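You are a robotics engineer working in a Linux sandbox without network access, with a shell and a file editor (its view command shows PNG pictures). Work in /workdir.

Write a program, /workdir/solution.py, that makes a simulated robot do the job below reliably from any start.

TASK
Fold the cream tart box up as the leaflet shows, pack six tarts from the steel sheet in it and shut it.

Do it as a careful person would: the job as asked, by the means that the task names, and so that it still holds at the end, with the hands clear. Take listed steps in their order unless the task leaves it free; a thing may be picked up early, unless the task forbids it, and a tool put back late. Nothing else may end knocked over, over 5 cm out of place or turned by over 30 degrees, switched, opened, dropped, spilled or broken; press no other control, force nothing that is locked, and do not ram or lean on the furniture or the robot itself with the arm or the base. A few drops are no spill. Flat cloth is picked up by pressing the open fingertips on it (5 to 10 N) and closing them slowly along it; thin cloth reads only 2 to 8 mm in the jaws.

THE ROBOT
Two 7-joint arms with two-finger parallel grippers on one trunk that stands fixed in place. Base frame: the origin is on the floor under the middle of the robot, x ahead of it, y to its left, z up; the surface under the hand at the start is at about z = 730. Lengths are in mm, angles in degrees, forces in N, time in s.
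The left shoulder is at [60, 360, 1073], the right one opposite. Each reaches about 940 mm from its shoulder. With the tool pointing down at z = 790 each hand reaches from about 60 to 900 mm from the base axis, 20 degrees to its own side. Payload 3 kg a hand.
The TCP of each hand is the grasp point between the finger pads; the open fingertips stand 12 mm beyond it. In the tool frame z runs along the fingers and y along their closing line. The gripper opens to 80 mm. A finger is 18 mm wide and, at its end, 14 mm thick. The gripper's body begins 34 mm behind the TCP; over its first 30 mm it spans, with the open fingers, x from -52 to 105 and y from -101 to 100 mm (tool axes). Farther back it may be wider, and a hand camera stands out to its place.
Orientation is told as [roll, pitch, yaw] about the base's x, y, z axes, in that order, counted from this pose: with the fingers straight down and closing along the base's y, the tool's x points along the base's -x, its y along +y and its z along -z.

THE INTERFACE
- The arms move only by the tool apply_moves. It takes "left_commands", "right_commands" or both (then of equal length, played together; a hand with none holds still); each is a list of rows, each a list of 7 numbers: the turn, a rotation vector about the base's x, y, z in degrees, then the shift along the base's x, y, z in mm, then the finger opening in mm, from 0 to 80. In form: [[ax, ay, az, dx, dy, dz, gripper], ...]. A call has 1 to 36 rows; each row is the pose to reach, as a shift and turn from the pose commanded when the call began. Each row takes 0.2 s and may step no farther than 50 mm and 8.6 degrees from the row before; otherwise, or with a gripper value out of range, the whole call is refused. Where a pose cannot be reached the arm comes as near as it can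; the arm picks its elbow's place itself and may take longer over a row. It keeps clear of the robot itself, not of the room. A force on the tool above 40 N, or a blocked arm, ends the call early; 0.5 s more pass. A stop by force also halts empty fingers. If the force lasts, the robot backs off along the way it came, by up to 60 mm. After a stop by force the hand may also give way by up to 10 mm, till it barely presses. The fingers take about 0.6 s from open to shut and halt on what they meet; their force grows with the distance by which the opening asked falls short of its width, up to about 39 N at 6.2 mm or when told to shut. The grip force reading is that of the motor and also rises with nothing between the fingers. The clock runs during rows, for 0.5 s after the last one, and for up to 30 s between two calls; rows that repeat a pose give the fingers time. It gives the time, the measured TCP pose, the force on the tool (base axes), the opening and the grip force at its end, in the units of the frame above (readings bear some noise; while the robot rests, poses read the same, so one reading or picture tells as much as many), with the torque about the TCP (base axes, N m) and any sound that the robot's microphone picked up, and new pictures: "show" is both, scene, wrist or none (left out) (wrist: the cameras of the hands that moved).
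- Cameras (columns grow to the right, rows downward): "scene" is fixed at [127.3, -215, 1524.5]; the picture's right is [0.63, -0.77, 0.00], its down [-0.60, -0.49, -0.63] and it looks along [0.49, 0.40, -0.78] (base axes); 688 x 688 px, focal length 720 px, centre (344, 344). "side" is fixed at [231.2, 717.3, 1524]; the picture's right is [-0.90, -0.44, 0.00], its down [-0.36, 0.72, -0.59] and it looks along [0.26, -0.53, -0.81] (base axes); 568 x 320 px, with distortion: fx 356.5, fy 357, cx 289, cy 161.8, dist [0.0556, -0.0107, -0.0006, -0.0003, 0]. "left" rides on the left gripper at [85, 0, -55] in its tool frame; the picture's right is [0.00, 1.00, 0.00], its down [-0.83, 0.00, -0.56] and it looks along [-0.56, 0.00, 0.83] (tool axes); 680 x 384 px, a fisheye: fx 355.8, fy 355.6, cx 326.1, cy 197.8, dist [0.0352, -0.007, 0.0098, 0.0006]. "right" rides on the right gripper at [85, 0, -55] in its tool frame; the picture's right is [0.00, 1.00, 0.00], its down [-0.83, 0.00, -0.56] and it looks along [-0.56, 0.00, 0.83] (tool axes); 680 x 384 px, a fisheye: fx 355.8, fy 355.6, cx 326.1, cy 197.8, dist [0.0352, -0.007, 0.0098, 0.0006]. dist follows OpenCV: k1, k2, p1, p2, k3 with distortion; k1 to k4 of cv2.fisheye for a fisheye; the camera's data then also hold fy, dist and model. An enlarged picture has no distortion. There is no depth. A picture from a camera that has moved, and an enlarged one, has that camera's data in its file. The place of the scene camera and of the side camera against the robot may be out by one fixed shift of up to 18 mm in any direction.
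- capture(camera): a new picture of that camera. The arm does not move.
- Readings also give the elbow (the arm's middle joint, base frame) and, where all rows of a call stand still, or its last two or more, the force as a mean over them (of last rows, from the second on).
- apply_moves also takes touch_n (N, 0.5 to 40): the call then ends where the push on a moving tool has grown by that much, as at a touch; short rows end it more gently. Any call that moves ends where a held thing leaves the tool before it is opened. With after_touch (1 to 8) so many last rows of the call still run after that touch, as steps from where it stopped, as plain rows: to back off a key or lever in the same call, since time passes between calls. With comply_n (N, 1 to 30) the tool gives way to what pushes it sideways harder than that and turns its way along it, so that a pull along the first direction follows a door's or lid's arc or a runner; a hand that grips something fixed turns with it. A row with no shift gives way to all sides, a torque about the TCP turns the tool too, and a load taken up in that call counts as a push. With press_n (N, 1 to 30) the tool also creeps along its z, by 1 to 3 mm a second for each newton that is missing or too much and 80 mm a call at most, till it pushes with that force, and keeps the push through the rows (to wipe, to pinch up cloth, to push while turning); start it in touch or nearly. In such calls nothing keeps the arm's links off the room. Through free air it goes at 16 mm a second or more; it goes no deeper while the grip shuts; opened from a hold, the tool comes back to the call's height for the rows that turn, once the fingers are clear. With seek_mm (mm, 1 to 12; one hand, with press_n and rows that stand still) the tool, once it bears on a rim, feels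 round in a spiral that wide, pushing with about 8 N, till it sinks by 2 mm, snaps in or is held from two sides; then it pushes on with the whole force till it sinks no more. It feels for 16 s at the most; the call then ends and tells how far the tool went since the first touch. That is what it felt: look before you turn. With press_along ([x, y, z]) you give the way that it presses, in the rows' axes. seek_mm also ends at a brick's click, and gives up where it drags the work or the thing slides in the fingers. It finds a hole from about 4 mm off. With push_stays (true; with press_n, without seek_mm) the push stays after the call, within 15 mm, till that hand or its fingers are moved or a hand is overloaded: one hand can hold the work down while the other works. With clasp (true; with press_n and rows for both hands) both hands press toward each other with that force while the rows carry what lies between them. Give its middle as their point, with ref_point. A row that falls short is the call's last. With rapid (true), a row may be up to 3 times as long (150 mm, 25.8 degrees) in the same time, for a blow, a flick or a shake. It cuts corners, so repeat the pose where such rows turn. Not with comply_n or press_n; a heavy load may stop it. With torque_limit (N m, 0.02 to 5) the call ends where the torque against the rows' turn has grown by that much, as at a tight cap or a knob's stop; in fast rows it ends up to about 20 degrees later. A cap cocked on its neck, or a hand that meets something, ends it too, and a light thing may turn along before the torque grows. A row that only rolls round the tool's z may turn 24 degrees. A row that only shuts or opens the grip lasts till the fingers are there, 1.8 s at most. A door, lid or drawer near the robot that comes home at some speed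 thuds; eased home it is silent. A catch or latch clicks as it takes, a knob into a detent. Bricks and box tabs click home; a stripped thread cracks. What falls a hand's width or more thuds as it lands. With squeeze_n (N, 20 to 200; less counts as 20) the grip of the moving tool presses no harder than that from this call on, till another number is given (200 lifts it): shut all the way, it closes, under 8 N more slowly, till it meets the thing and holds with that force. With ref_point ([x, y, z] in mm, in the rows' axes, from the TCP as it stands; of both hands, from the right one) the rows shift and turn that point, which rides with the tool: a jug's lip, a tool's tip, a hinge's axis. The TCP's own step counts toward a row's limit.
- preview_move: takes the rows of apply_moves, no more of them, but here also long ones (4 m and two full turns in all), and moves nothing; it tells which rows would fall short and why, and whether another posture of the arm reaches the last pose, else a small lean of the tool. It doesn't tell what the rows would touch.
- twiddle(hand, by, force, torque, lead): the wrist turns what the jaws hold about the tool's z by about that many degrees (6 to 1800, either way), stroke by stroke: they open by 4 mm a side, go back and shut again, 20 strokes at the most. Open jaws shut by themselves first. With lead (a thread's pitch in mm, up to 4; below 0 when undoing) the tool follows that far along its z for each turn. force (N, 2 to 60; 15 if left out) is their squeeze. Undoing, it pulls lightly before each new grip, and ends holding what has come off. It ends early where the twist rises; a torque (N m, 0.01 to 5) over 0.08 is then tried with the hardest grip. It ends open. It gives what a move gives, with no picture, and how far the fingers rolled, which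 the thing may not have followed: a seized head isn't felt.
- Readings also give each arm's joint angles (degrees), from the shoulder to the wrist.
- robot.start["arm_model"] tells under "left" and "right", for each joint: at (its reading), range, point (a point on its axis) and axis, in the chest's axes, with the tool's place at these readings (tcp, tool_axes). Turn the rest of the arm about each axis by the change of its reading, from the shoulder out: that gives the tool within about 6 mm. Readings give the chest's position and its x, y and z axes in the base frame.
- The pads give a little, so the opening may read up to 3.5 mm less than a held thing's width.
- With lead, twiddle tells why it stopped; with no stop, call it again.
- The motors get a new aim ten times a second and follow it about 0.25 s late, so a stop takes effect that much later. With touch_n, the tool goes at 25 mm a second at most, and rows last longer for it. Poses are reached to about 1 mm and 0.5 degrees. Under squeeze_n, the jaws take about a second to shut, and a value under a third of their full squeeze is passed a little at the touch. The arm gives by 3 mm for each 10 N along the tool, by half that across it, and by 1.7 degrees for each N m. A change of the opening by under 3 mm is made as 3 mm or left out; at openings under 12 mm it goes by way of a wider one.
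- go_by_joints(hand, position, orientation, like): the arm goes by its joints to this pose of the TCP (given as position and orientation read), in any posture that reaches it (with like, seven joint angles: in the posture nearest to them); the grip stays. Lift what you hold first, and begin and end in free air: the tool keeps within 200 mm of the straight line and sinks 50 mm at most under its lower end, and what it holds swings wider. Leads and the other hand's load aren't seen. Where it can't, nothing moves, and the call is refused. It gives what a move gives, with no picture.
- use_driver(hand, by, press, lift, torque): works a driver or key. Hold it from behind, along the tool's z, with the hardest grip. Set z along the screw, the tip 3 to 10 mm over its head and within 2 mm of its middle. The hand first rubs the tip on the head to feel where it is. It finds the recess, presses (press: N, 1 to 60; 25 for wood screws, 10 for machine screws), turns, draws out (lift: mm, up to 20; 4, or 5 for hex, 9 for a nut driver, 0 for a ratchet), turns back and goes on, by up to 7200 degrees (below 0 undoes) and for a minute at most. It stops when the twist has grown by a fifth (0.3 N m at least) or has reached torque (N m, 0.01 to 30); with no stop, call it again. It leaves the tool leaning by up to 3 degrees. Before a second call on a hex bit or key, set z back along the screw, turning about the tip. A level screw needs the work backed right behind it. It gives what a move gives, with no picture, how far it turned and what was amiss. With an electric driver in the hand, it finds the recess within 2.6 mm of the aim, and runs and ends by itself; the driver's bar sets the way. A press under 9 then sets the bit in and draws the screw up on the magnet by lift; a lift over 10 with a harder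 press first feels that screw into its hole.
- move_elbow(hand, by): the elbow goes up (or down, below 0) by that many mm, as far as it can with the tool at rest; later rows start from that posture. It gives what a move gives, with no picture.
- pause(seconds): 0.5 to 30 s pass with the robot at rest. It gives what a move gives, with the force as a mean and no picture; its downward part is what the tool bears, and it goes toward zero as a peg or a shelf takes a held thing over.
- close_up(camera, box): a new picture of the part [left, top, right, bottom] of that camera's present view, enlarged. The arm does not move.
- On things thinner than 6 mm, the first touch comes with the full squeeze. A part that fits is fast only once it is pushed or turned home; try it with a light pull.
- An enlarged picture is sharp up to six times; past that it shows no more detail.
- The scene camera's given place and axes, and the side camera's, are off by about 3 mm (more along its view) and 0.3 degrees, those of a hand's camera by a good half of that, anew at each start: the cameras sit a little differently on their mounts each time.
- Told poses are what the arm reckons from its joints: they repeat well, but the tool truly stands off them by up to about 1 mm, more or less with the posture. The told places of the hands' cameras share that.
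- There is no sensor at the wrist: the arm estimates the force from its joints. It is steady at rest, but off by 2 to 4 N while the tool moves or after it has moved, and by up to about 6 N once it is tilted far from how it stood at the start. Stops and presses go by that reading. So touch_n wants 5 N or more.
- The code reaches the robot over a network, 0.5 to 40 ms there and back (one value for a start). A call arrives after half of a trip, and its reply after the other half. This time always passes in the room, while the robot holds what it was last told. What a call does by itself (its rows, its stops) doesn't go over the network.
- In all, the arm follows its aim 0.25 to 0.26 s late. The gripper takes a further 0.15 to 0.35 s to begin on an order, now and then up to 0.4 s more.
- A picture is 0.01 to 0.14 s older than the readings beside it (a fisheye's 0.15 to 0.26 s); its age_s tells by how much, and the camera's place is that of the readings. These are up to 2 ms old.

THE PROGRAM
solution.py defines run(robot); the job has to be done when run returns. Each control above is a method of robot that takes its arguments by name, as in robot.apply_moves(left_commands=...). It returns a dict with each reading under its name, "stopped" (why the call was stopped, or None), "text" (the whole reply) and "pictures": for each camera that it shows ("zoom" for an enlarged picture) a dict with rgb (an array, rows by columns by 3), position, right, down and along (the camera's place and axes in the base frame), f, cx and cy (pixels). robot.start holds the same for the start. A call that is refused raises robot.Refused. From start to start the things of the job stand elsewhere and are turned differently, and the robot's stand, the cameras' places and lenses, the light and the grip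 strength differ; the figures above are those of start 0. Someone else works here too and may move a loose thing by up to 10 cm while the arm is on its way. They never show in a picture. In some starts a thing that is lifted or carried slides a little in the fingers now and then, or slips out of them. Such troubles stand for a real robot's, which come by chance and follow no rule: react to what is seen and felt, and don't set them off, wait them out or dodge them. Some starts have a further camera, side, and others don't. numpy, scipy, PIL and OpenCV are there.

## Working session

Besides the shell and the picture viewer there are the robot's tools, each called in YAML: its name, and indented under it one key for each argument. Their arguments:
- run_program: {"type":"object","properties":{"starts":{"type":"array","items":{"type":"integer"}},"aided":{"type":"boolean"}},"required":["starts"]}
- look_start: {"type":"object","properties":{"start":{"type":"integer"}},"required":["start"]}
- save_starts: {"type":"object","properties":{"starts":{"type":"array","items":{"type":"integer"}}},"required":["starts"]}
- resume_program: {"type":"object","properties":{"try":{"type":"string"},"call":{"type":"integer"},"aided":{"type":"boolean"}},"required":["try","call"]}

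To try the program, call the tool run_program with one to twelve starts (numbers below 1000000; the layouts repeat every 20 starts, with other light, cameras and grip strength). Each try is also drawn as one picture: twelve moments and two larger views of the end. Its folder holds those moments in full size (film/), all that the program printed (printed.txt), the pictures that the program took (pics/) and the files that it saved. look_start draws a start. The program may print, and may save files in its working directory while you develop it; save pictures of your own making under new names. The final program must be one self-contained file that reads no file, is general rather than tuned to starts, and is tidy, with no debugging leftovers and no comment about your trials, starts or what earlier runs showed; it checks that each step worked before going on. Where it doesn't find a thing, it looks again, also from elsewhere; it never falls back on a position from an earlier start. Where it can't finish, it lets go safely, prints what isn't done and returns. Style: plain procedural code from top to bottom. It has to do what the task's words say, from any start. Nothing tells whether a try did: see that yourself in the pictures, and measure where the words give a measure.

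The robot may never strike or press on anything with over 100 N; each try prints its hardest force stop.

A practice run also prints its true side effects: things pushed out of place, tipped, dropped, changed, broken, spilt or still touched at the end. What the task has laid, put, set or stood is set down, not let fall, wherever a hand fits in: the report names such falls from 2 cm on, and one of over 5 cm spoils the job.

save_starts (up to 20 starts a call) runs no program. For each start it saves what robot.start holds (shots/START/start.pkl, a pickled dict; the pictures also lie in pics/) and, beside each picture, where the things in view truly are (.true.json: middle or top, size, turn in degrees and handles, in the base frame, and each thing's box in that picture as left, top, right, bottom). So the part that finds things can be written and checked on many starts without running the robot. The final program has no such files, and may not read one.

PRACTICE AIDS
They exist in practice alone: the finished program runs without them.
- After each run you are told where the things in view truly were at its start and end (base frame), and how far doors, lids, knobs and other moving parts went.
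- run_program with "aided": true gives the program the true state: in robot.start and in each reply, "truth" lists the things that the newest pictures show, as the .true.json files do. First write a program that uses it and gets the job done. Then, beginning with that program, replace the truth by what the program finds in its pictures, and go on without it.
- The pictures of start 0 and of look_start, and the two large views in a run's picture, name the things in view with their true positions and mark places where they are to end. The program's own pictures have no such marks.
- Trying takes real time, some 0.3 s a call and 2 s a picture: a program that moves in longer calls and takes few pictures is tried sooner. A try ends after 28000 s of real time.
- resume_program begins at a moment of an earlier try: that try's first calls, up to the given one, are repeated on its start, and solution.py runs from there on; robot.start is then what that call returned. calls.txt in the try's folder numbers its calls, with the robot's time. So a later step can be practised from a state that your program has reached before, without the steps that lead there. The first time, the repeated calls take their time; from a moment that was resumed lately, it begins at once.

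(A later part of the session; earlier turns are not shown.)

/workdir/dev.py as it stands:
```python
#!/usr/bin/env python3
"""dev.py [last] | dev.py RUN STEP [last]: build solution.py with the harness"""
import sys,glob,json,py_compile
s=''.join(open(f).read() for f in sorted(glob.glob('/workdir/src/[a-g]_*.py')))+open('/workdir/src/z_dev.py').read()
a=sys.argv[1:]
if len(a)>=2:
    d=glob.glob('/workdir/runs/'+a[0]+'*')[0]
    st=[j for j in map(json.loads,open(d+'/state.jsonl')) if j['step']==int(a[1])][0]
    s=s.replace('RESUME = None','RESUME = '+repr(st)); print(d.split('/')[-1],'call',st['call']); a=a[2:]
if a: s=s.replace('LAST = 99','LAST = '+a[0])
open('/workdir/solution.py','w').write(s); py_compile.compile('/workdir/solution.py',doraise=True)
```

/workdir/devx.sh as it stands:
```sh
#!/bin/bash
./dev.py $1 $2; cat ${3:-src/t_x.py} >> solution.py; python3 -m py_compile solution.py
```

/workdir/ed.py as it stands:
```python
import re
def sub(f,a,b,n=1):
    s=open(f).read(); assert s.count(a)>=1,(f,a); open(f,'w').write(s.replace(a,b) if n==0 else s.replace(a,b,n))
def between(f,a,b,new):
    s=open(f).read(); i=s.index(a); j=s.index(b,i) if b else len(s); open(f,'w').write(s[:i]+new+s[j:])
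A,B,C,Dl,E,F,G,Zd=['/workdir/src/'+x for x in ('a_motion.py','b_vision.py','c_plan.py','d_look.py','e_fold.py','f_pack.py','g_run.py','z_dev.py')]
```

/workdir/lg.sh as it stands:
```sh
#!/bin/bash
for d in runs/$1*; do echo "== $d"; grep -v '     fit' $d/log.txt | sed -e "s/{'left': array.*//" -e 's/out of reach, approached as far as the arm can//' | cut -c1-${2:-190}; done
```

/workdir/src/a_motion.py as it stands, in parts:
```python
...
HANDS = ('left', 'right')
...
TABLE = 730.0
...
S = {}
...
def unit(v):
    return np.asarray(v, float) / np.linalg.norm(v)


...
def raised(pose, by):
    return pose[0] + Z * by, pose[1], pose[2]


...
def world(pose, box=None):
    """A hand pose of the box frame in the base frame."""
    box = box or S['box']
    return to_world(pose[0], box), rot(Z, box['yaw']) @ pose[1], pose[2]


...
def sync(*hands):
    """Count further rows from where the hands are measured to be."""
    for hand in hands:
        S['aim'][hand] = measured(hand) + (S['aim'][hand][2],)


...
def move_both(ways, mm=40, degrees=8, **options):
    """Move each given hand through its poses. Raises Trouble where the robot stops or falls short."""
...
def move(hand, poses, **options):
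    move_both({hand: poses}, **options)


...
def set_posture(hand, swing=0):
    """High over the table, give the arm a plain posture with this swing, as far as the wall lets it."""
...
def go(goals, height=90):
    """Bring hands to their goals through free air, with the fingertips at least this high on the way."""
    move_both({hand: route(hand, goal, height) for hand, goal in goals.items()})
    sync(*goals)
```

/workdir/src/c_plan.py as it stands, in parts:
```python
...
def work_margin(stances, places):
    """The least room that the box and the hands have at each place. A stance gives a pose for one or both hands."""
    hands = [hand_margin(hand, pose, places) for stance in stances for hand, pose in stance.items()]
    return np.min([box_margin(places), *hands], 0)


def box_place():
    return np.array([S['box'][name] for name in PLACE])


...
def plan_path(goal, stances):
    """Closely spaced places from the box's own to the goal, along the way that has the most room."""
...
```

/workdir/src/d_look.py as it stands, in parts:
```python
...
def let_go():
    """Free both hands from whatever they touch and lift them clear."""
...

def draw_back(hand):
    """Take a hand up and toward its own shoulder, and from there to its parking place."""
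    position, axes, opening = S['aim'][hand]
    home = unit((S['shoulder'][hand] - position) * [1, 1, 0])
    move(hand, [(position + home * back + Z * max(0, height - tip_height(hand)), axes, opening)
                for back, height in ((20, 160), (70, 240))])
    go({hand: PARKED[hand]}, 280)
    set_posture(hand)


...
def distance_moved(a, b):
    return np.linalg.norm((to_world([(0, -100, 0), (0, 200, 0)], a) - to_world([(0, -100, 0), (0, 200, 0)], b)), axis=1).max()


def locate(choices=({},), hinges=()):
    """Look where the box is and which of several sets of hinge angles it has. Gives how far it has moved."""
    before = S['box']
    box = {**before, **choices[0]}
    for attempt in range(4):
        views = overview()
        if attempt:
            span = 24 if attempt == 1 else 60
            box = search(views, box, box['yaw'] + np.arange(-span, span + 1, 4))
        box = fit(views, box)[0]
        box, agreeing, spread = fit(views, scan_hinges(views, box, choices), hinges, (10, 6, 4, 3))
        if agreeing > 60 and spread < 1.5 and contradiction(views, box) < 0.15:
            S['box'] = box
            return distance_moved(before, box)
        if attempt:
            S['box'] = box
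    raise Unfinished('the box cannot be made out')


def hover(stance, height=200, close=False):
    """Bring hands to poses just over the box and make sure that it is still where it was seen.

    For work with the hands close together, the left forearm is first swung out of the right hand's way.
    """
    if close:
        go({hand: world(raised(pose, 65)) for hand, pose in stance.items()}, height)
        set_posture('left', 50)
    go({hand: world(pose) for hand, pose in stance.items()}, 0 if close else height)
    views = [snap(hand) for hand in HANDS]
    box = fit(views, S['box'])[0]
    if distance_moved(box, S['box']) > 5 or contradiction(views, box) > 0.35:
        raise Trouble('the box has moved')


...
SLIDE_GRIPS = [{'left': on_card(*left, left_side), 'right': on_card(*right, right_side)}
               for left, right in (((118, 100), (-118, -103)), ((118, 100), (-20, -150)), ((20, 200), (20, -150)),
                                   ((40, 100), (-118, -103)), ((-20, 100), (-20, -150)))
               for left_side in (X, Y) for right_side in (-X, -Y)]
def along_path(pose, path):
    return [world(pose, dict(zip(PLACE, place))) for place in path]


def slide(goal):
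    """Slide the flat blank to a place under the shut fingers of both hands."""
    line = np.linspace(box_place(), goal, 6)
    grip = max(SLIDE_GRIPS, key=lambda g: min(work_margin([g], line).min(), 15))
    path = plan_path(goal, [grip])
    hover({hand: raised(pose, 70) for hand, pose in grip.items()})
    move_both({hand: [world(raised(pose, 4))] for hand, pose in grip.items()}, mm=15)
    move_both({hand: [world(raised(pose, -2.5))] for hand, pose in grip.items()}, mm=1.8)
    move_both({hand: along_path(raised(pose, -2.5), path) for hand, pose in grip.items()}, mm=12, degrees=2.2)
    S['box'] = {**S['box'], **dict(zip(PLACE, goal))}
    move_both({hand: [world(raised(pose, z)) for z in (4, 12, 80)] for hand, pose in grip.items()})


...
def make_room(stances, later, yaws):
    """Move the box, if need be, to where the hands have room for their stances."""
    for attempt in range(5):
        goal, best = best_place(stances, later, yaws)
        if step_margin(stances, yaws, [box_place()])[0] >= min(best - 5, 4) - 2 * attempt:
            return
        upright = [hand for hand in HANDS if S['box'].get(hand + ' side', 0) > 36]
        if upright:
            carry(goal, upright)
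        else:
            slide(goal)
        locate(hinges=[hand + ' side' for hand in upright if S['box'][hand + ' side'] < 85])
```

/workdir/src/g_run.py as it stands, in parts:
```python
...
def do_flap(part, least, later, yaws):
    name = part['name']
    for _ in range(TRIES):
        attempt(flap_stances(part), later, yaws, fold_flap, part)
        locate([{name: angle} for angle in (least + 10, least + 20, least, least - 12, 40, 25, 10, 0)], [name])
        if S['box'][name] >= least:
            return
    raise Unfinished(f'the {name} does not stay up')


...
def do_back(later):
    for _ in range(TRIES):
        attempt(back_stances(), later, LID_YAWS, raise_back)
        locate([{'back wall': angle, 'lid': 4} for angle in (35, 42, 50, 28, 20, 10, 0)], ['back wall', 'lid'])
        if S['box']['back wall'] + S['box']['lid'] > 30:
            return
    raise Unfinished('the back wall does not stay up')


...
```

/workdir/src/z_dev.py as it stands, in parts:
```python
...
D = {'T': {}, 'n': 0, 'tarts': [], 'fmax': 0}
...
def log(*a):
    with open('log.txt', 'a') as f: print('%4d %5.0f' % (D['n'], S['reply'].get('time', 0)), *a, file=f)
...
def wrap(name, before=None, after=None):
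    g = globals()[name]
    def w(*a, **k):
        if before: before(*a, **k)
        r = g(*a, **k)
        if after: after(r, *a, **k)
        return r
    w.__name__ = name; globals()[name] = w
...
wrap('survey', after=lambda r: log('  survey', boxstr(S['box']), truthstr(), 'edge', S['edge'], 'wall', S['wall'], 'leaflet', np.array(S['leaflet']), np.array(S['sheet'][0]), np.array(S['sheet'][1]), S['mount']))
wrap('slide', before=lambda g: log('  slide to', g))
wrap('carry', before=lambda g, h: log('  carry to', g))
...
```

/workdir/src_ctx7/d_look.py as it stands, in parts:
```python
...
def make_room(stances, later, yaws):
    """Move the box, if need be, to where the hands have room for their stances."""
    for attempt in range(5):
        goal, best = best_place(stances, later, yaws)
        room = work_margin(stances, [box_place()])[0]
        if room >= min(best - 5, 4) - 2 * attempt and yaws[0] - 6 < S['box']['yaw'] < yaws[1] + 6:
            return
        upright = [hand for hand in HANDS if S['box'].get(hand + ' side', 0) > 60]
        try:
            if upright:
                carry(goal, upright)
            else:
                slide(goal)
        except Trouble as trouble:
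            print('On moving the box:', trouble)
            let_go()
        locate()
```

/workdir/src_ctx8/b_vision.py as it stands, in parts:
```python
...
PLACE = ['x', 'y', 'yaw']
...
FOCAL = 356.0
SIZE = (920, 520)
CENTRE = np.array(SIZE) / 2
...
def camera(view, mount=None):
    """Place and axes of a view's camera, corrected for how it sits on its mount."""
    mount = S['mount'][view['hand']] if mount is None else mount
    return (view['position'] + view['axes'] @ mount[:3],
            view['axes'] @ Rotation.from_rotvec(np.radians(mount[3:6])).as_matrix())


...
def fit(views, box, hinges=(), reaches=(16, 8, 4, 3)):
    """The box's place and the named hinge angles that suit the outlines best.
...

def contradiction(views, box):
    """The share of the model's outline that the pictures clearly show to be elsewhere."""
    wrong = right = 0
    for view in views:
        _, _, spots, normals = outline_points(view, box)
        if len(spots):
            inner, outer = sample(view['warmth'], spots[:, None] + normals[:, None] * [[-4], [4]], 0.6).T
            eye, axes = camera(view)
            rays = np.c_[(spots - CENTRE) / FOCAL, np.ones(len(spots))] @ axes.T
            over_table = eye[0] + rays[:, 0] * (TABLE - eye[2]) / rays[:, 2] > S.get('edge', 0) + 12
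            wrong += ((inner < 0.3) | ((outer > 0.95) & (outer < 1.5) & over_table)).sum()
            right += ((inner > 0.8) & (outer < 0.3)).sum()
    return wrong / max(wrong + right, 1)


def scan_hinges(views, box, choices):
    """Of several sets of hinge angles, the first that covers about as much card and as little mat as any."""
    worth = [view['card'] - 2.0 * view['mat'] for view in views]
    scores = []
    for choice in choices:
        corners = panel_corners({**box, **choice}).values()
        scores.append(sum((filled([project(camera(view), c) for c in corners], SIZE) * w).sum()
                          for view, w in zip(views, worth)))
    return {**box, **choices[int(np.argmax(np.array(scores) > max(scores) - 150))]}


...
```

View /workdir/pics/m.png

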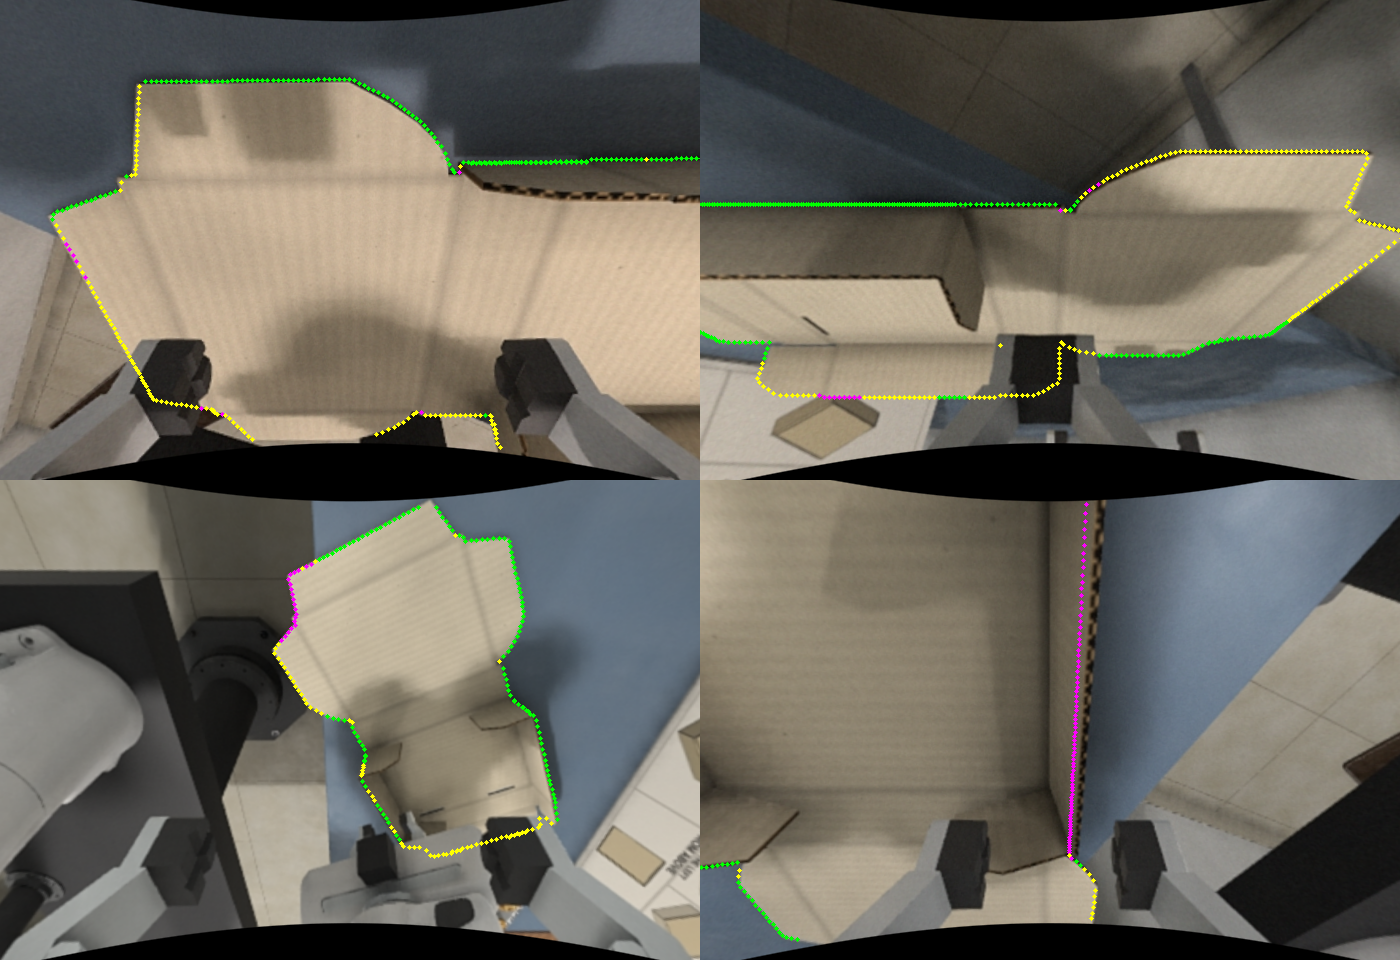

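```bash
cd /workdir; cat > e1.py <<'EOF'
from ed import *
sub(B,'''def contradiction(views, box):''','''def over_table(view, pixels):
    """Whether pixels look at the table rather than past its edge, where the floor may have the colour of card."""
    eye, axes = camera(view)
    rays = (pixels - CENTRE) / FOCAL @ axes.T[:2] + axes[:, 2]
    return eye[0] + rays[..., 0] * (TABLE - eye[2]) / np.minimum(rays[..., 2], -1e-3) > S.get('edge', 0) + 12


def contradiction(views, box):''')
between(B,"            eye, axes = camera(view)\n            rays = np.c_","            right += ",'''            wrong += ((inner < 0.3) | ((outer > 0.95) & (outer < 1.5) & over_table(view, spots))).sum()
''')
sub(B,"    worth = [view['card'] - 2.0 * view['mat'] for view in views]\n","    pixels = np.indices(SIZE).T\n    worth = [(view['card'] & over_table(view, pixels)) - 2.0 * view['mat'] for view in views]\n")
sub(Dl,'''def locate(choices=({},), hinges=()):''','''def sprung_hinges(box):
    """The creases that have been bent and stand at whatever angle they have sprung back to."""
    sides = ['left side', 'right side'] if box.get('inner wall', 0) < 100 else []
    return [name for name in sides + ['left wing', 'right wing', 'tuck', 'back wall', 'lid'] if box.get(name, 0) > 3]


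def locate(choices=({},)):''')
sub(Dl,'''        box = fit(views, box)[0]
        box, agreeing, spread = fit(views, scan_hinges(views, box, choices), hinges, (10, 6, 4, 3))
''','''        box = scan_hinges(views, fit(views, box)[0], choices)
        box, agreeing, spread = fit(views, box, sprung_hinges(box), (10, 6, 4, 3))
''')
sub(Dl,"        locate(hinges=[hand + ' side' for hand in upright if S['box'][hand + ' side'] < 85])","        locate()")
sub(Dl,'''        go({hand: world(raised(pose, 65)) for hand, pose in stance.items()}, height)
        set_posture('left', 50)
''','''        position, axes, opening = world(raised(stance['right'], 65))
        aside = position + 90 * homeward('right', position), axes, opening
        go({'left': world(raised(stance['left'], 65)), 'right': aside}, height)
        set_posture('left', 50)
''')
sub(Dl,"0 if close else height)","130 if close else height)")
sub(Dl,'''    box = fit(views, S['box'])[0]
    if distance_moved(box, S['box']) > 5 or''','''    box = fit(views, S['box'], sprung_hinges(S['box']))[0]
    if distance_moved(box, S['box']) > 7 or''')
sub(Dl,'''def draw_back(hand):''','''def homeward(hand, position):
    return unit((S['shoulder'][hand] - position) * [1, 1, 0])


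def draw_back(hand):''')
sub(Dl,'''    home = unit((S['shoulder'][hand] - position) * [1, 1, 0])
    move(hand, [(position + home * back''','''    move(hand, [(position + homeward(hand, position) * back''')
sub(G,"40, 25, 10, 0)], [name])","40, 25, 10, 0)])")
sub(G,", ['back wall', 'lid'])",")",0)
sub(Zd,"wrap('slide',","wrap('hover', after=lambda r, *a, **k: log('     fit hover %.1f' % distance_moved(D['fit'][0], S['box'])))\nwrap('slide',")
EOF
python3 e1.py; cat > src/t_x.py <<'EOF'


def steps():
    yield (experiment,)

def slide2(goal, **kw):
    line = np.linspace(box_place(), goal, 6)
    grip = max(SLIDE_GRIPS, key=lambda g: min(work_margin([g], line).min(), 15))
    path = plan_path(goal, [grip])
    hover({hand: raised(pose, 70) for hand, pose in grip.items()})
    move_both({hand: [world(raised(pose, 4))] for hand, pose in grip.items()}, mm=15)
    move_both({hand: [world(raised(pose, -2.5))] for hand, pose in grip.items()}, mm=1.8)
    try:
        move_both({hand: along_path(raised(pose, -2.5), path) for hand, pose in grip.items()}, **kw)
    except Trouble as t:
        log('TROUBLE', t); let_go(); return
    log(S['reply']['text'][:300].replace('\n',' / '))
    sync(*HANDS)
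    S['box'] = {**S['box'], **dict(zip(PLACE, goal))}
    move_both({hand: [world(raised(pose, z)) for z in (4, 12, 80)] for hand, pose in grip.items()})

def experiment():
    A_=np.array([540,283,-22.]); B_=np.array([553,284,29.])
    for kw in (dict(mm=12,degrees=2.2,press_n=6),dict(mm=12,degrees=2.2,press_n=12),dict(mm=6,degrees=1.1,press_n=8),dict(mm=6,degrees=1.1)):
        for g in (B_,A_):
            log(kw,g); slide2(g,**kw); locate()
EOF
./devx.sh 076_start20 1
```

```text
076_start20 call 9
```

resume_program:
  try: "076_start20"
  call: 9
  aided: true

```text
start 20: the program ran to its end; ended at 186 s after 89 calls; force stops 1, the hardest at 40 N; side effects: none; picture: runs/077_start20/film.png
truly, at the start (base frame, mm): cream tart box middle [540.0, 284.0, 731.0], turned -22.0 degrees; tart middle [479.0, 15.0, 744.0], turned 94.0 degrees; cream tart box inside top [540.0, 286.0, 733.0], turned -22.0 degrees; tart middle [557.0, -53.0, 744.0], turned 169.0 degrees; tart middle [484.0, -59.0, 744.0], turned 119.0 degrees; tart middle [630.0, -48.0, 744.0], turned -141.0 degrees; tart middle [624.0, 26.0, 744.0], turned -166.0 degrees; tart middle [552.0, 21.0, 744.0], turned 144.0 degrees; cream tart box back wall middle [577.0, 376.0, 731.0], turned to -0.0 degrees (shut 90.0, open 0.0); cream tart box lid middle [613.0, 463.0, 731.0], turned to 0.0 degrees (shut 90.0, open 0.0); cream tart box left back ear middle [472.0, 419.0, 731.0], turned to 0.0 degrees (shut 90.0, open 0.0); cream tart box left lid wing middle [518.0, 505.0, 731.0], turned to 0.0 degrees (shut 90.0, open 0.0); cream tart box right back ear middle [683.0, 332.0, 731.0], turned to 0.0 degrees (shut 90.0, open 0.0); cream tart box right lid wing middle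 [710.0, 426.0, 731.0], turned to 0.0 degrees (shut 90.0, open 0.0); basket middle [605.0, -275.0, 748.0], turned -90.0 degrees; cream tart box left side middle [434.0, 327.0, 731.0], turned to 0.0 degrees (shut 90.0, open 0.0)
truly, at the end (base frame, mm): cream tart box middle [551.0, 283.0, 732.0], turned -12.0 degrees; tart middle [479.0, 15.0, 744.0], turned 94.0 degrees; cream tart box inside top [551.0, 284.0, 733.0], turned -12.0 degrees; tart middle [557.0, -53.0, 744.0], turned 169.0 degrees; tart middle [484.0, -59.0, 744.0], turned 119.0 degrees; tart middle [630.0, -48.0, 744.0], turned -141.0 degrees; tart middle [624.0, 26.0, 744.0], turned -166.0 degrees; tart middle [552.0, 21.0, 744.0], turned 144.0 degrees; cream tart box lid middle [591.0, 472.0, 731.0], turned to 0.0 degrees (shut 90.0, open 0.0); cream tart box front wall middle [530.0, 186.0, 732.0], turned to -0.0 degrees (shut 90.0, open 0.0); cream tart box wall top middle [525.0, 160.0, 732.0], turned to -0.1 degrees (shut 90.0, open 0.0); cream tart box left lid wing middle [490.0, 496.0, 732.0], turned to 0.2 degrees (shut 90.0, open 0.0); cream tart box inner wall middle [519.0, 136.0, 732.0], turned to 0.1 degrees (shut 90.0, open 0.0); cream tart box right front ear middle [641.0, 159.0, 732.0], turned to 0.0 degrees (shut 90.0, open 0.0); cream tart box back wall middle [572.0, 380.0, 732.0], turned to -0.0 degrees (shut 90.0, open 0.0); cream tart box lid flap middle [610.0, 559.0, 732.0], turned to 0.2 degrees (shut 90.0, open 0.0)
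truly, parts that move: cream tart box back wall turns from 90 (shut) to 0 (open) degrees: -0 at the start, -0 to -0 on the way, -0 at the end; cream tart box lid turns from 90 (shut) to 0 (open) degrees: 0 at the start, 0 to 0 on the way, 0 at the end; cream tart box left back ear turns from 90 (shut) to 0 (open) degrees: 0 at the start, 0 to 0.1 on the way, 0.1 at the end; cream tart box left lid wing turns from 90 (shut) to 0 (open) degrees: 0 at the start, 0 to 0.2 on the way, 0.2 at the end; cream tart box right back ear turns from 90 (shut) to 0 (open) degrees: 0 at the start, 0 to 0.1 on the way, 0.1 at the end; cream tart box right lid wing turns from 90 (shut) to 0 (open) degrees: 0 at the start, 0 to 0.2 on the way, 0.2 at the end; cream tart box left side turns from 90 (shut) to 0 (open) degrees: 0 at the start, 0 to 0.2 on the way, 0.1 at the end; cream tart box left front ear turns from 90 (shut) to 0 (open) degrees: -0 at the start, -0 to -0 on the way, 0 at the end
The box is folded, packed and shut.
```

```bash
cd /workdir; ./lg.sh 077 200; grep slide2 runs/077*/moves.txt | sed -e 's/  */ /g' -e 's/\[ /[/g' | awk 'NR%4==2||NR%4==3'| cut -c1-170
```

```text
== runs/077_start20
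   9    13 {'mm': 12, 'degrees': 2.2, 'press_n': 6} [553. 284.  29.]
  15    27 time: 27.3 / left_position: [488.3, 362.0, 745.4] / left_orientation: [0.3, -0.2, -61.1] / left_contact_force: [3.4, 2.8, 4.7] / left_ft_torque: [0.02, 0.34, -0.12] / left_finger_gap: 0.0 /
  24    39   located moved 56.2 (539.7 272.7 8.2)  | TRUE (539 274 9 t0) 
  24    39 {'mm': 12, 'degrees': 2.2, 'press_n': 6} [540. 283. -22.]
  30    51 time: 50.8 / left_position: [633.2, 461.3, 745.7] / left_orientation: [-0.2, 0.1, -111.6] / left_contact_force: [-1.6, 1.6, 2.7] / left_ft_torque: [0.0, 0.07, -0.05] / left_finger_gap: 0.0 
  34    57   located moved 24.0 (544.6 281.6 -13.7)  | TRUE (544 283 -13 t0) 
  34    57 {'mm': 12, 'degrees': 2.2, 'press_n': 12} [553. 284.  29.]
  40    65    !! stopped in row 8 (right hand): the force on the tool passed its limit at 40 N (the readings are from after the stop); the commanded pose is now the me []
  40    67 TROUBLE stopped in row 8 (right hand): the force on the tool passed its limit at 40 N (the readings are from after the stop); the commanded pose is now the measured one
  44    75   located moved 15.7 (549.6 281.7 -7.8)  | TRUE (549 283 -8 t0) 
  44    75 {'mm': 12, 'degrees': 2.2, 'press_n': 12} [540. 283. -22.]
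  50    85 time: 85.3 / left_position: [633.3, 462.7, 745.5] / left_orientation: [0.0, 0.2, -112.1] / left_contact_force: [-6.4, 4.1, 13.3] / left_ft_torque: [0.01, 0.1, -0.22] / left_finger_gap: 0.0 
  54    93   located moved 8.1 (543.2 282.3 -19.2)  | TRUE (543 283 -19 t0) 
  54    93 {'mm': 6, 'degrees': 1.1, 'press_n': 8} [553. 284.  29.]
  61   112 time: 112.1 / left_position: [489.7, 362.5, 745.4] / left_orientation: [0.5, -0.3, -61.5] / left_contact_force: [6.6, 4.6, 8.3] / left_ft_torque: [-0.04, 0.44, -0.11] / left_finger_gap: 0.0
  65   117   located moved 30.1 (548.3 279.2 18.6)  | TRUE (547 281 19 t0) 
  65   117 {'mm': 6, 'degrees': 1.1, 'press_n': 8} [540. 283. -22.]
  72   134 time: 133.5 / left_position: [633.7, 461.3, 745.3] / left_orientation: [0.0, 0.1, -112.3] / left_contact_force: [-1.6, 2.1, 4.8] / left_ft_torque: [-0.07, 0.12, -0.27] / left_finger_gap: 0.
  76   140   located moved 21.6 (545.2 283.3 -14.4)  | TRUE (545 284 -14 t0) 
  76   140 {'mm': 6, 'degrees': 1.1} [553. 284.  29.]
  83   158 time: 158.0 / left_position: [488.4, 362.8, 745.4] / left_orientation: [0.0, -0.2, -61.0] / left_contact_force: [6.2, 4.0, 4.6] / left_ft_torque: [-0.01, 0.29, -0.12] / left_finger_gap: 0.0
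  87   163   located moved 34.6 (551.6 280.7 18.4)  | TRUE (550 282 19 t0) 
  87   163 {'mm': 6, 'degrees': 1.1} [540. 283. -22.]
  94   179 time: 179.2 / left_position: [633.6, 461.1, 745.5] / left_orientation: [0.0, 0.0, -111.9] / left_contact_force: [-3.0, 1.7, 7.3] / left_ft_torque: [-0.14, 0.08, -0.07] / left_finger_gap: 0.
  98   185   located moved 28.2 (551.4 281.7 -12.4)  | TRUE (551 283 -12 t0) 
  98   185 PRINT The box is folded, packed and shut.
14 21.2 slide2 L* [-19.8 99.8 3.2] F [-2.7 -1.3 6.6] g0.0/26.7 sw -3 ey 362 | R* [-20.2 -149.2 3.7] F [-0.6 -2.2 7. ] g0.0/28.0 sw 1 ey -137 | 
15 27.3 slide2 L* [-78.2 53.1 3.4] F [2.1 3.9 4.7] g0.0/26.2 sw -17 ey 328 | R* [116.6 -103.3 3.7] F [-2.5 -3.7 6.1] g0.0/28.1 sw 6 ey -164 | 
29 46.9 slide2 L* [19.6 200.3 3.4] F [0.4 -0.8 5.8] g0.0/28.0 sw -0 ey 414 | R* [19.4 -149.4 3.3] F [-2.6 -1.3 5. ] g0.0/28.1 sw -6 ey -130 | 
30 50.8 slide2 L* [119.6 173.3 3.7] F [-1.4 1.8 2.7] g0.0/28.0 sw 6 ey 427 | R* [-56.3 -128.6 3.6] F [2. -1.8 6.8] g0.0/27.7 sw -11 ey -112 | 
39 65.3 slide2 L* [-19.8 100.5 3.6] F [-1.3 -1. 6.9] g0.0/26.7 sw 10 ey 399 | R* [-20.4 -150.2 3.6] F [0.6 -1.7 7.7] g0.0/27.8 sw -10 ey -114 | 
40 67.3 slide2 L* [-24.2 99.8 3.6] F [0.5 1.4 -1.1] g0.0/26.6 sw 8 ey 391 | R* [13.8 -146.9 3.7] F [0.6 -1.3 -0.1] g7.2/0.1 sw -8 ey -122 | 
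50 85.3 slide2 L* [58.3 190.8 3.5] F [-6.9 3.2 13.3] g0.0/27.2 sw 7 ey 430 | R* [-23.5 -149.1 3.5] F [6.8 -2.3 12.8] g0.0/28.6 sw -10 ey -116 | 
51 87.4 slide2 L* [20.9 200.4 77.9] F [0.7 -1.5 -1.8] g0.0/27.5 sw 6 ey 424 | R* [17. -152. 76.1] F [0.1 -0.8 -0.5] g0.0/27.6 sw -9 ey -136 | 
60 109.0 slide2 L* [-61.5 75.7 3.4] F [5.2 5.7 9.7] g0.0/28.1 sw 3 ey 374 | R* [78.7 -131.7 3.6] F [-3.4 -3.1 7.8] g0.0/28.1 sw -3 ey -140 | 
61 112.1 slide2 L* [-76.7 58.2 3.4] F [4.7 6.5 8.3] g0.0/28.0 sw -1 ey 360 | R* [107.3 -111.6 3.7] F [-2.8 -4.1 7.5] g0.0/28.5 sw -1 ey -143 | 
70 124.3 slide2 L* [20. 199.8 3.3] F [-2.1 0.8 6.8] g0.0/27.7 sw -7 ey 399 | R* [20.7 -149.8 3.7] F [-1.5 -1.5 6.8] g0.0/25.5 sw -1 ey -141 | 
71 132.0 slide2 L* [125.4 155.7 3.4] F [-2.3 4.1 6.3] g0.0/28.3 sw 3 ey 416 | R* [-76. -130.2 3.6] F [0.8 -3.9 7.3] g0.0/25.2 sw -6 ey -126 | 
80 146.6 slide2 L* [-20.3 100. 7.4] F [0.7 0.3 0.4] g0.0/27.3 sw 7 ey 389 | R* [-20.4 -149.7 7.3] F [0.3 0.4 1.3] g0.0/27.5 sw -6 ey -124 | 
81 147.9 slide2 L* [-20.1 99.9 3.3] F [-0.8 -1.3 7.3] g0.0/27.0 sw 7 ey 389 | R* [-20.4 -149.4 3.6] F [-0.2 -2.5 7.6] g0.0/27.4 sw -6 ey -123 | 
84 159.4 slide2 L* [-22.1 100.2 79.9] F [0.5 0.5 -3.7] g0.0/27.0 sw -2 ey 354 | R* [-20.4 -149.1 80.2] F [-0.5 -0.2 -0.4] g0.0/26.8 sw 0 ey -157 | 
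91 168.7 slide2 L* [20.4 199.4 8. ] F [0.8 0.3 -1.1] g0.0/28.1 sw -13 ey 386 | R* [20.3 -150.3 7.3] F [0.3 0.1 -0.6] g0.0/27.0 sw -1 ey -144 | 
94 179.2 slide2 L* [134.6 145.4 3.5] F [-2.3 2.6 7.3] g0.0/27.8 sw -2 ey 397 | R* [-91.2 -121.9 3.7] F [2.2 -2.4 7.2] g0.0/27.2 sw -6 ey -125 | 
95 180.7 slide2 L* [19.9 199.5 79.9] F [-1.4 0.4 -2.8] g0.0/27.6 sw -2 ey 393 | R* [18.7 -150.5 79.5] F [0.5 0.3 -0.5] g0.0/27.0 sw -5 ey -146 | 
```

```bash
cd /workdir; sed -i "s/for hand, pose in grip.items()}, mm=12, degrees=2.2)/for hand, pose in grip.items()}, mm=6, degrees=1.2)/" src/d_look.py; ./dev.py
```

```text
(no output)
```

run_program:
  starts: [26,33,20,25]
  aided: true

```text
start 26: the program ran to its end; ended at 535 s after 264 calls; force stops 1, the hardest at 40 N; side effects: none; picture: runs/078_start26/film.png
truly, at the start (base frame, mm): cream tart box middle [495.0, 252.0, 731.0], turned 2.0 degrees; tart middle [569.0, -103.0, 744.0], turned -48.0 degrees; cream tart box inside top [495.0, 253.0, 733.0], turned 2.0 degrees; tart middle [506.0, -19.0, 744.0], turned 27.0 degrees; tart middle [579.0, -29.0, 744.0], turned -23.0 degrees; tart middle [651.0, -39.0, 744.0], turned -73.0 degrees; tart middle [496.0, -93.0, 744.0], turned 2.0 degrees; tart middle [641.0, -113.0, 744.0], turned -98.0 degrees; steel sheet middle [574.0, -66.0, 734.0], turned 82.0 degrees; cream tart box right side middle [609.0, 256.0, 731.0], turned to 0.0 degrees (shut 90.0, open 0.0); cream tart box front wall middle [498.0, 152.0, 731.0], turned to -0.0 degrees (shut 90.0, open 0.0); cream tart box back wall middle [491.0, 351.0, 731.0], turned to -0.0 degrees (shut 90.0, open 0.0); cream tart box right front ear middle [612.0, 154.0, 731.0], turned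 to -0.0 degrees (shut 90.0, open 0.0); cream tart box wall top middle [499.0, 126.0, 731.0], turned to -0.0 degrees (shut 90.0, open 0.0); cream tart box right back ear middle [605.0, 354.0, 731.0], turned to 0.0 degrees (shut 90.0, open 0.0); cream tart box inner wall middle [500.0, 101.0, 731.0], turned to 0.0 degrees (shut 90.0, open 0.0)
truly, at the end (base frame, mm): cream tart box middle [397.0, 432.0, 731.0], turned 13.0 degrees; tart middle [569.0, -103.0, 744.0], turned -48.0 degrees; cream tart box inside top [396.0, 434.0, 733.0], turned 13.0 degrees; tart middle [506.0, -19.0, 744.0], turned 27.0 degrees; tart middle [579.0, -29.0, 744.0], turned -23.0 degrees; tart middle [651.0, -39.0, 744.0], turned -73.0 degrees; tart middle [496.0, -93.0, 744.0], turned 2.0 degrees; tart middle [641.0, -113.0, 744.0], turned -98.0 degrees; cream tart box inner wall middle [425.0, 311.0, 788.0], turned to 1.4 degrees (shut 90.0, open 0.0); cream tart box left back ear middle [310.0, 490.0, 758.0], turned to 82.8 degrees (shut 90.0, open 0.0); cream tart box right back ear middle [447.0, 523.0, 758.0], turned to 82.0 degrees (shut 90.0, open 0.0); cream tart box wall top middle [422.0, 327.0, 768.0], turned to 1.3 degrees (shut 90.0, open 0.0); cream tart box left side middle [303.0, 410.0, 754.0], turned to 78.7 degrees (shut 90.0, open 0.0); cream tart box right side middle [489.0, 455.0, 754.0], turned to 79.9 degrees (shut 90.0, open 0.0); cream tart box back wall middle [374.0, 529.0, 732.0], turned to 0.1 degrees (shut 90.0, open 0.0); cream tart box left front ear middle [348.0, 343.0, 759.0], turned to 84.0 degrees (shut 90.0, open 0.0)
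truly, parts that move: cream tart box right side turns from 90 (shut) to 0 (open) degrees: 0 at the start, 0 to 135.8 on the way, 79.9 at the end; cream tart box front wall turns from 90 (shut) to 0 (open) degrees: -0 at the start, -0 to 90.7 on the way, 48.4 at the end; cream tart box back wall turns from 90 (shut) to 0 (open) degrees: -0 at the start, -0.7 to 0.1 on the way, 0.1 at the end; cream tart box right front ear turns from 90 (shut) to 0 (open) degrees: -0 at the start, -2.9 to 147.6 on the way, 87.2 at the end; cream tart box wall top turns from 90 (shut) to 0 (open) degrees: -0 at the start, -2.1 to 14.6 on the way, 1.3 at the end; cream tart box right back ear turns from 90 (shut) to 0 (open) degrees: 0 at the start, -2.9 to 140.7 on the way, 82 at the end; cream tart box inner wall turns from 90 (shut) to 0 (open) degrees: 0 at the start, -2.1 to 13.2 on the way, 1.4 at the end; cream tart box lid turns from 90 (shut) to 0 (open) degrees: 0 at the start, -0.1 to 0.1 on the way, 0 at the end
Trouble: stopped in row 14 (left hand): the force on the tool passed its limit at 40 N (the readings are from after the stop); the commanded pose is now the measured one
Trouble: a hand fell short of its aim
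Trouble: the box has moved
Trouble: a hand fell short of its aim
Trouble: a hand fell short of its aim
Trouble: a hand fell short of its aim
Not done: the front wall is not locked

start 33: the program ran to its end; ended at 445 s after 199 calls; force stops 1, the hardest at 41 N; side effects: none; picture: runs/078_start33/film.png
truly, at the start (base frame, mm): cream tart box middle [538.0, 154.0, 731.0], turned 34.0 degrees; tart middle [364.0, -165.0, 744.0], turned 94.0 degrees; cream tart box inside top [537.0, 155.0, 733.0], turned 34.0 degrees; tart middle [432.0, -192.0, 744.0], turned 144.0 degrees; tart middle [391.0, -96.0, 744.0], turned 69.0 degrees; tart middle [500.0, -218.0, 744.0], turned -166.0 degrees; tart middle [527.0, -149.0, 744.0], turned 169.0 degrees; tart middle [459.0, -123.0, 744.0], turned 119.0 degrees; cream tart box right side middle [632.0, 218.0, 731.0], turned to 0.0 degrees (shut 90.0, open 0.0); basket middle [455.0, -425.0, 748.0], turned -90.0 degrees; cream tart box right back ear middle [576.0, 299.0, 731.0], turned to 0.0 degrees (shut 90.0, open 0.0); cream tart box right front ear middle [690.0, 134.0, 731.0], turned to -0.0 degrees (shut 90.0, open 0.0); steel sheet middle [446.0, -157.0, 734.0], turned -111.0 degrees; cream tart box back wall middle [482.0, 236.0, 731.0], turned to -0.0 degrees (shut 90.0, open 0.0); cream tart box front wall middle [594.0, 72.0, 731.0], turned to -0.0 degrees (shut 90.0, open 0.0); cream tart box wall top middle [609.0, 50.0, 731.0], turned to -0.0 degrees (shut 90.0, open 0.0)
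truly, at the end (base frame, mm): cream tart box middle [396.0, 225.0, 732.0], turned 24.0 degrees; tart middle [364.0, -165.0, 744.0], turned 94.0 degrees; cream tart box inside top [395.0, 227.0, 733.0], turned 24.0 degrees; tart middle [432.0, -192.0, 744.0], turned 144.0 degrees; tart middle [391.0, -96.0, 744.0], turned 69.0 degrees; tart middle [500.0, -218.0, 744.0], turned -166.0 degrees; tart middle [527.0, -149.0, 744.0], turned 169.0 degrees; tart middle [459.0, -123.0, 744.0], turned 119.0 degrees; cream tart box inner wall middle [437.0, 136.0, 793.0], turned to 14.6 degrees (shut 90.0, open 0.0); cream tart box wall top middle [440.0, 129.0, 769.0], turned to 46.6 degrees (shut 90.0, open 0.0); cream tart box left front ear middle [366.0, 129.0, 758.0], turned to 84.7 degrees (shut 90.0, open 0.0); cream tart box left side middle [309.0, 186.0, 754.0], turned to 80.8 degrees (shut 90.0, open 0.0); cream tart box front wall middle [434.0, 142.0, 748.0], turned to 48.4 degrees (shut 90.0, open 0.0); cream tart box right front ear middle [488.0, 184.0, 758.0], turned to 85.0 degrees (shut 90.0, open 0.0); cream tart box left back ear middle [301.0, 266.0, 758.0], turned to 83.7 degrees (shut 90.0, open 0.0); cream tart box right lid wing middle [410.0, 447.0, 732.0], turned to 0.4 degrees (shut 90.0, open 0.0)
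truly, parts that move: cream tart box right side turns from 90 (shut) to 0 (open) degrees: 0 at the start, 0 to 137.8 on the way, 82.4 at the end; cream tart box right back ear turns from 90 (shut) to 0 (open) degrees: 0 at the start, -7 to 141 on the way, 82.3 at the end; cream tart box right front ear turns from 90 (shut) to 0 (open) degrees: -0 at the start, -7 to 144.5 on the way, 85 at the end; cream tart box back wall turns from 90 (shut) to 0 (open) degrees: -0 at the start, -0.1 to 0.2 on the way, -0 at the end; cream tart box front wall turns from 90 (shut) to 0 (open) degrees: -0 at the start, -0 to 88.3 on the way, 48.4 at the end; cream tart box wall top turns from 90 (shut) to 0 (open) degrees: -0 at the start, -0 to 85.7 on the way, 46.6 at the end; cream tart box right lid wing turns from 90 (shut) to 0 (open) degrees: 0 at the start, 0 to 0.4 on the way, 0.4 at the end; cream tart box lid flap turns from 90 (shut) to 0 (open) degrees: 0 at the start, 0 to 0.1 on the way, 0.1 at the end
Trouble: stopped in row 20 (right hand): the force on the tool passed its limit at 41 N (the readings are from after the stop); the commanded pose is now the measured one
Not done: the box cannot be made out

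start 20: the program ran to its end; ended at 536 s after 259 calls; force stops 0; side effects: none; picture: runs/078_start20/film.png
truly, at the start (base frame, mm): cream tart box middle [540.0, 284.0, 731.0], turned -22.0 degrees; tart middle [479.0, 15.0, 744.0], turned 94.0 degrees; cream tart box inside top [540.0, 286.0, 733.0], turned -22.0 degrees; tart middle [557.0, -53.0, 744.0], turned 169.0 degrees; tart middle [484.0, -59.0, 744.0], turned 119.0 degrees; tart middle [630.0, -48.0, 744.0], turned -141.0 degrees; tart middle [624.0, 26.0, 744.0], turned -166.0 degrees; tart middle [552.0, 21.0, 744.0], turned 144.0 degrees; cream tart box back wall middle [577.0, 376.0, 731.0], turned to -0.0 degrees (shut 90.0, open 0.0); cream tart box lid middle [613.0, 463.0, 731.0], turned to 0.0 degrees (shut 90.0, open 0.0); cream tart box left back ear middle [472.0, 419.0, 731.0], turned to 0.0 degrees (shut 90.0, open 0.0); cream tart box left lid wing middle [518.0, 505.0, 731.0], turned to 0.0 degrees (shut 90.0, open 0.0); cream tart box right back ear middle [683.0, 332.0, 731.0], turned to 0.0 degrees (shut 90.0, open 0.0); cream tart box right lid wing middle [710.0, 426.0, 731.0], turned to 0.0 degrees (shut 90.0, open 0.0); basket middle [605.0, -275.0, 748.0], turned -90.0 degrees; cream tart box left side middle [434.0, 327.0, 731.0], turned to 0.0 degrees (shut 90.0, open 0.0)
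truly, at the end (base frame, mm): cream tart box middle [452.0, 458.0, 731.0], turned 16.0 degrees; tart middle [479.0, 15.0, 744.0], turned 94.0 degrees; cream tart box inside top [451.0, 460.0, 733.0], turned 16.0 degrees; tart middle [557.0, -53.0, 744.0], turned 169.0 degrees; tart middle [484.0, -59.0, 744.0], turned 119.0 degrees; tart middle [630.0, -48.0, 744.0], turned -141.0 degrees; tart middle [624.0, 26.0, 744.0], turned -166.0 degrees; tart middle [552.0, 21.0, 744.0], turned 144.0 degrees; cream tart box left back ear middle [363.0, 512.0, 758.0], turned to 83.9 degrees (shut 90.0, open 0.0); cream tart box inner wall middle [486.0, 335.0, 785.0], turned to 1.3 degrees (shut 90.0, open 0.0); cream tart box left side middle [359.0, 432.0, 754.0], turned to 79.2 degrees (shut 90.0, open 0.0); cream tart box right back ear middle [499.0, 550.0, 758.0], turned to 82.8 degrees (shut 90.0, open 0.0); cream tart box left front ear middle [407.0, 366.0, 759.0], turned to 84.0 degrees (shut 90.0, open 0.0); cream tart box wall top middle [481.0, 351.0, 766.0], turned to 1.3 degrees (shut 90.0, open 0.0); cream tart box right side middle [544.0, 484.0, 754.0], turned to 79.6 degrees (shut 90.0, open 0.0); cream tart box right front ear middle [538.0, 400.0, 759.0], turned to 78.8 degrees (shut 90.0, open 0.0)
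truly, parts that move: cream tart box back wall turns from 90 (shut) to 0 (open) degrees: -0 at the start, -0.4 to 0.1 on the way, 0.1 at the end; cream tart box lid turns from 90 (shut) to 0 (open) degrees: 0 at the start, -0.1 to 0.1 on the way, 0 at the end; cream tart box left back ear turns from 90 (shut) to 0 (open) degrees: 0 at the start, -3 to 143.4 on the way, 83.9 at the end; cream tart box left lid wing turns from 90 (shut) to 0 (open) degrees: 0 at the start, 0 to 0.1 on the way, 0.1 at the end; cream tart box right back ear turns from 90 (shut) to 0 (open) degrees: 0 at the start, -3.1 to 141.6 on the way, 82.8 at the end; cream tart box right lid wing turns from 90 (shut) to 0 (open) degrees: 0 at the start, 0 to 0.3 on the way, 0.3 at the end; cream tart box left side turns from 90 (shut) to 0 (open) degrees: 0 at the start, 0 to 135.9 on the way, 79.2 at the end; cream tart box left front ear turns from 90 (shut) to 0 (open) degrees: -0 at the start, -3 to 143.2 on the way, 84 at the end
Trouble: a hand fell short of its aim
Trouble: the box has moved
Trouble: a hand fell short of its aim
Trouble: a hand fell short of its aim
Not done: the box cannot be made out

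start 25: the program ran to its end; ended at 153 s after 78 calls; force stops 0; side effects: none; picture: runs/078_start25/film.png
truly, at the start (base frame, mm): cream tart box middle [411.0, 174.0, 731.0], turned -2.0 degrees; tart middle [553.0, -94.0, 744.0], turned -74.0 degrees; cream tart box inside top [412.0, 176.0, 733.0], turned -2.0 degrees; tart middle [409.0, -72.0, 744.0], turned 26.0 degrees; tart middle [397.0, -145.0, 744.0], turned 1.0 degrees; tart middle [470.0, -156.0, 744.0], turned -49.0 degrees; tart middle [481.0, -83.0, 744.0], turned -24.0 degrees; tart middle [542.0, -167.0, 744.0], turned -99.0 degrees; cream tart box right side middle [526.0, 171.0, 731.0], turned to 0.0 degrees (shut 90.0, open 0.0); cream tart box right back ear middle [528.0, 270.0, 731.0], turned to 0.0 degrees (shut 90.0, open 0.0); cream tart box right front ear middle [522.0, 69.0, 731.0], turned to -0.0 degrees (shut 90.0, open 0.0); leaflet middle [703.0, 292.0, 863.0], turned -96.0 degrees; cream tart box back wall middle [414.0, 274.0, 731.0], turned to -0.0 degrees (shut 90.0, open 0.0); cream tart box front wall middle [409.0, 75.0, 731.0], turned to -0.0 degrees (shut 90.0, open 0.0); cream tart box wall top middle [408.0, 49.0, 731.0], turned to -0.0 degrees (shut 90.0, open 0.0); basket middle [455.0, -375.0, 748.0], turned -90.0 degrees
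truly, at the end (base frame, mm): cream tart box middle [433.0, 394.0, 731.0], turned 28.0 degrees; tart middle [553.0, -94.0, 744.0], turned -74.0 degrees; cream tart box inside top [432.0, 396.0, 733.0], turned 28.0 degrees; tart middle [409.0, -72.0, 744.0], turned 26.0 degrees; tart middle [397.0, -145.0, 744.0], turned 1.0 degrees; tart middle [470.0, -156.0, 744.0], turned -49.0 degrees; tart middle [481.0, -83.0, 744.0], turned -24.0 degrees; tart middle [542.0, -167.0, 744.0], turned -99.0 degrees; cream tart box left front ear middle [397.0, 259.0, 754.0], turned to -1.3 degrees (shut 90.0, open 0.0); cream tart box left back ear middle [302.0, 436.0, 754.0], turned to -1.4 degrees (shut 90.0, open 0.0); cream tart box back wall middle [386.0, 482.0, 732.0], turned to 0.0 degrees (shut 90.0, open 0.0); cream tart box left side middle [349.0, 349.0, 754.0], turned to 80.4 degrees (shut 90.0, open 0.0); cream tart box right back ear middle [486.0, 535.0, 732.0], turned to 0.1 degrees (shut 90.0, open 0.0); cream tart box lid middle [341.0, 564.0, 732.0], turned to -0.0 degrees (shut 90.0, open 0.0); cream tart box inner wall middle [504.0, 262.0, 732.0], turned to -0.0 degrees (shut 90.0, open 0.0); cream tart box wall top middle [492.0, 284.0, 732.0], turned to -0.0 degrees (shut 90.0, open 0.0)
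truly, parts that move: cream tart box right side turns from 90 (shut) to 0 (open) degrees: 0 at the start, 0 to 0.1 on the way, 0.1 at the end; cream tart box right back ear turns from 90 (shut) to 0 (open) degrees: 0 at the start, 0 to 0.1 on the way, 0.1 at the end; cream tart box right front ear turns from 90 (shut) to 0 (open) degrees: -0 at the start, -0 to 0.1 on the way, 0.1 at the end; cream tart box back wall turns from 90 (shut) to 0 (open) degrees: -0 at the start, -0 to 0.1 on the way, 0 at the end; cream tart box front wall turns from 90 (shut) to 0 (open) degrees: -0 at the start, -0 to 0.1 on the way, 0.1 at the end; cream tart box wall top turns from 90 (shut) to 0 (open) degrees: -0 at the start, -0 to -0 on the way, -0 at the end; cream tart box right lid wing turns from 90 (shut) to 0 (open) degrees: 0 at the start, 0 to 0.2 on the way, 0.2 at the end; cream tart box lid flap turns from 90 (shut) to 0 (open) degrees: 0 at the start, 0 to 0 on the way, 0 at the end
Trouble: a hand fell short of its aim
Trouble: a hand fell short of its aim
Trouble: a hand fell short of its aim
Trouble: a hand fell short of its aim
Trouble: a hand fell short of its aim
Not done: the left side does not stay up
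```

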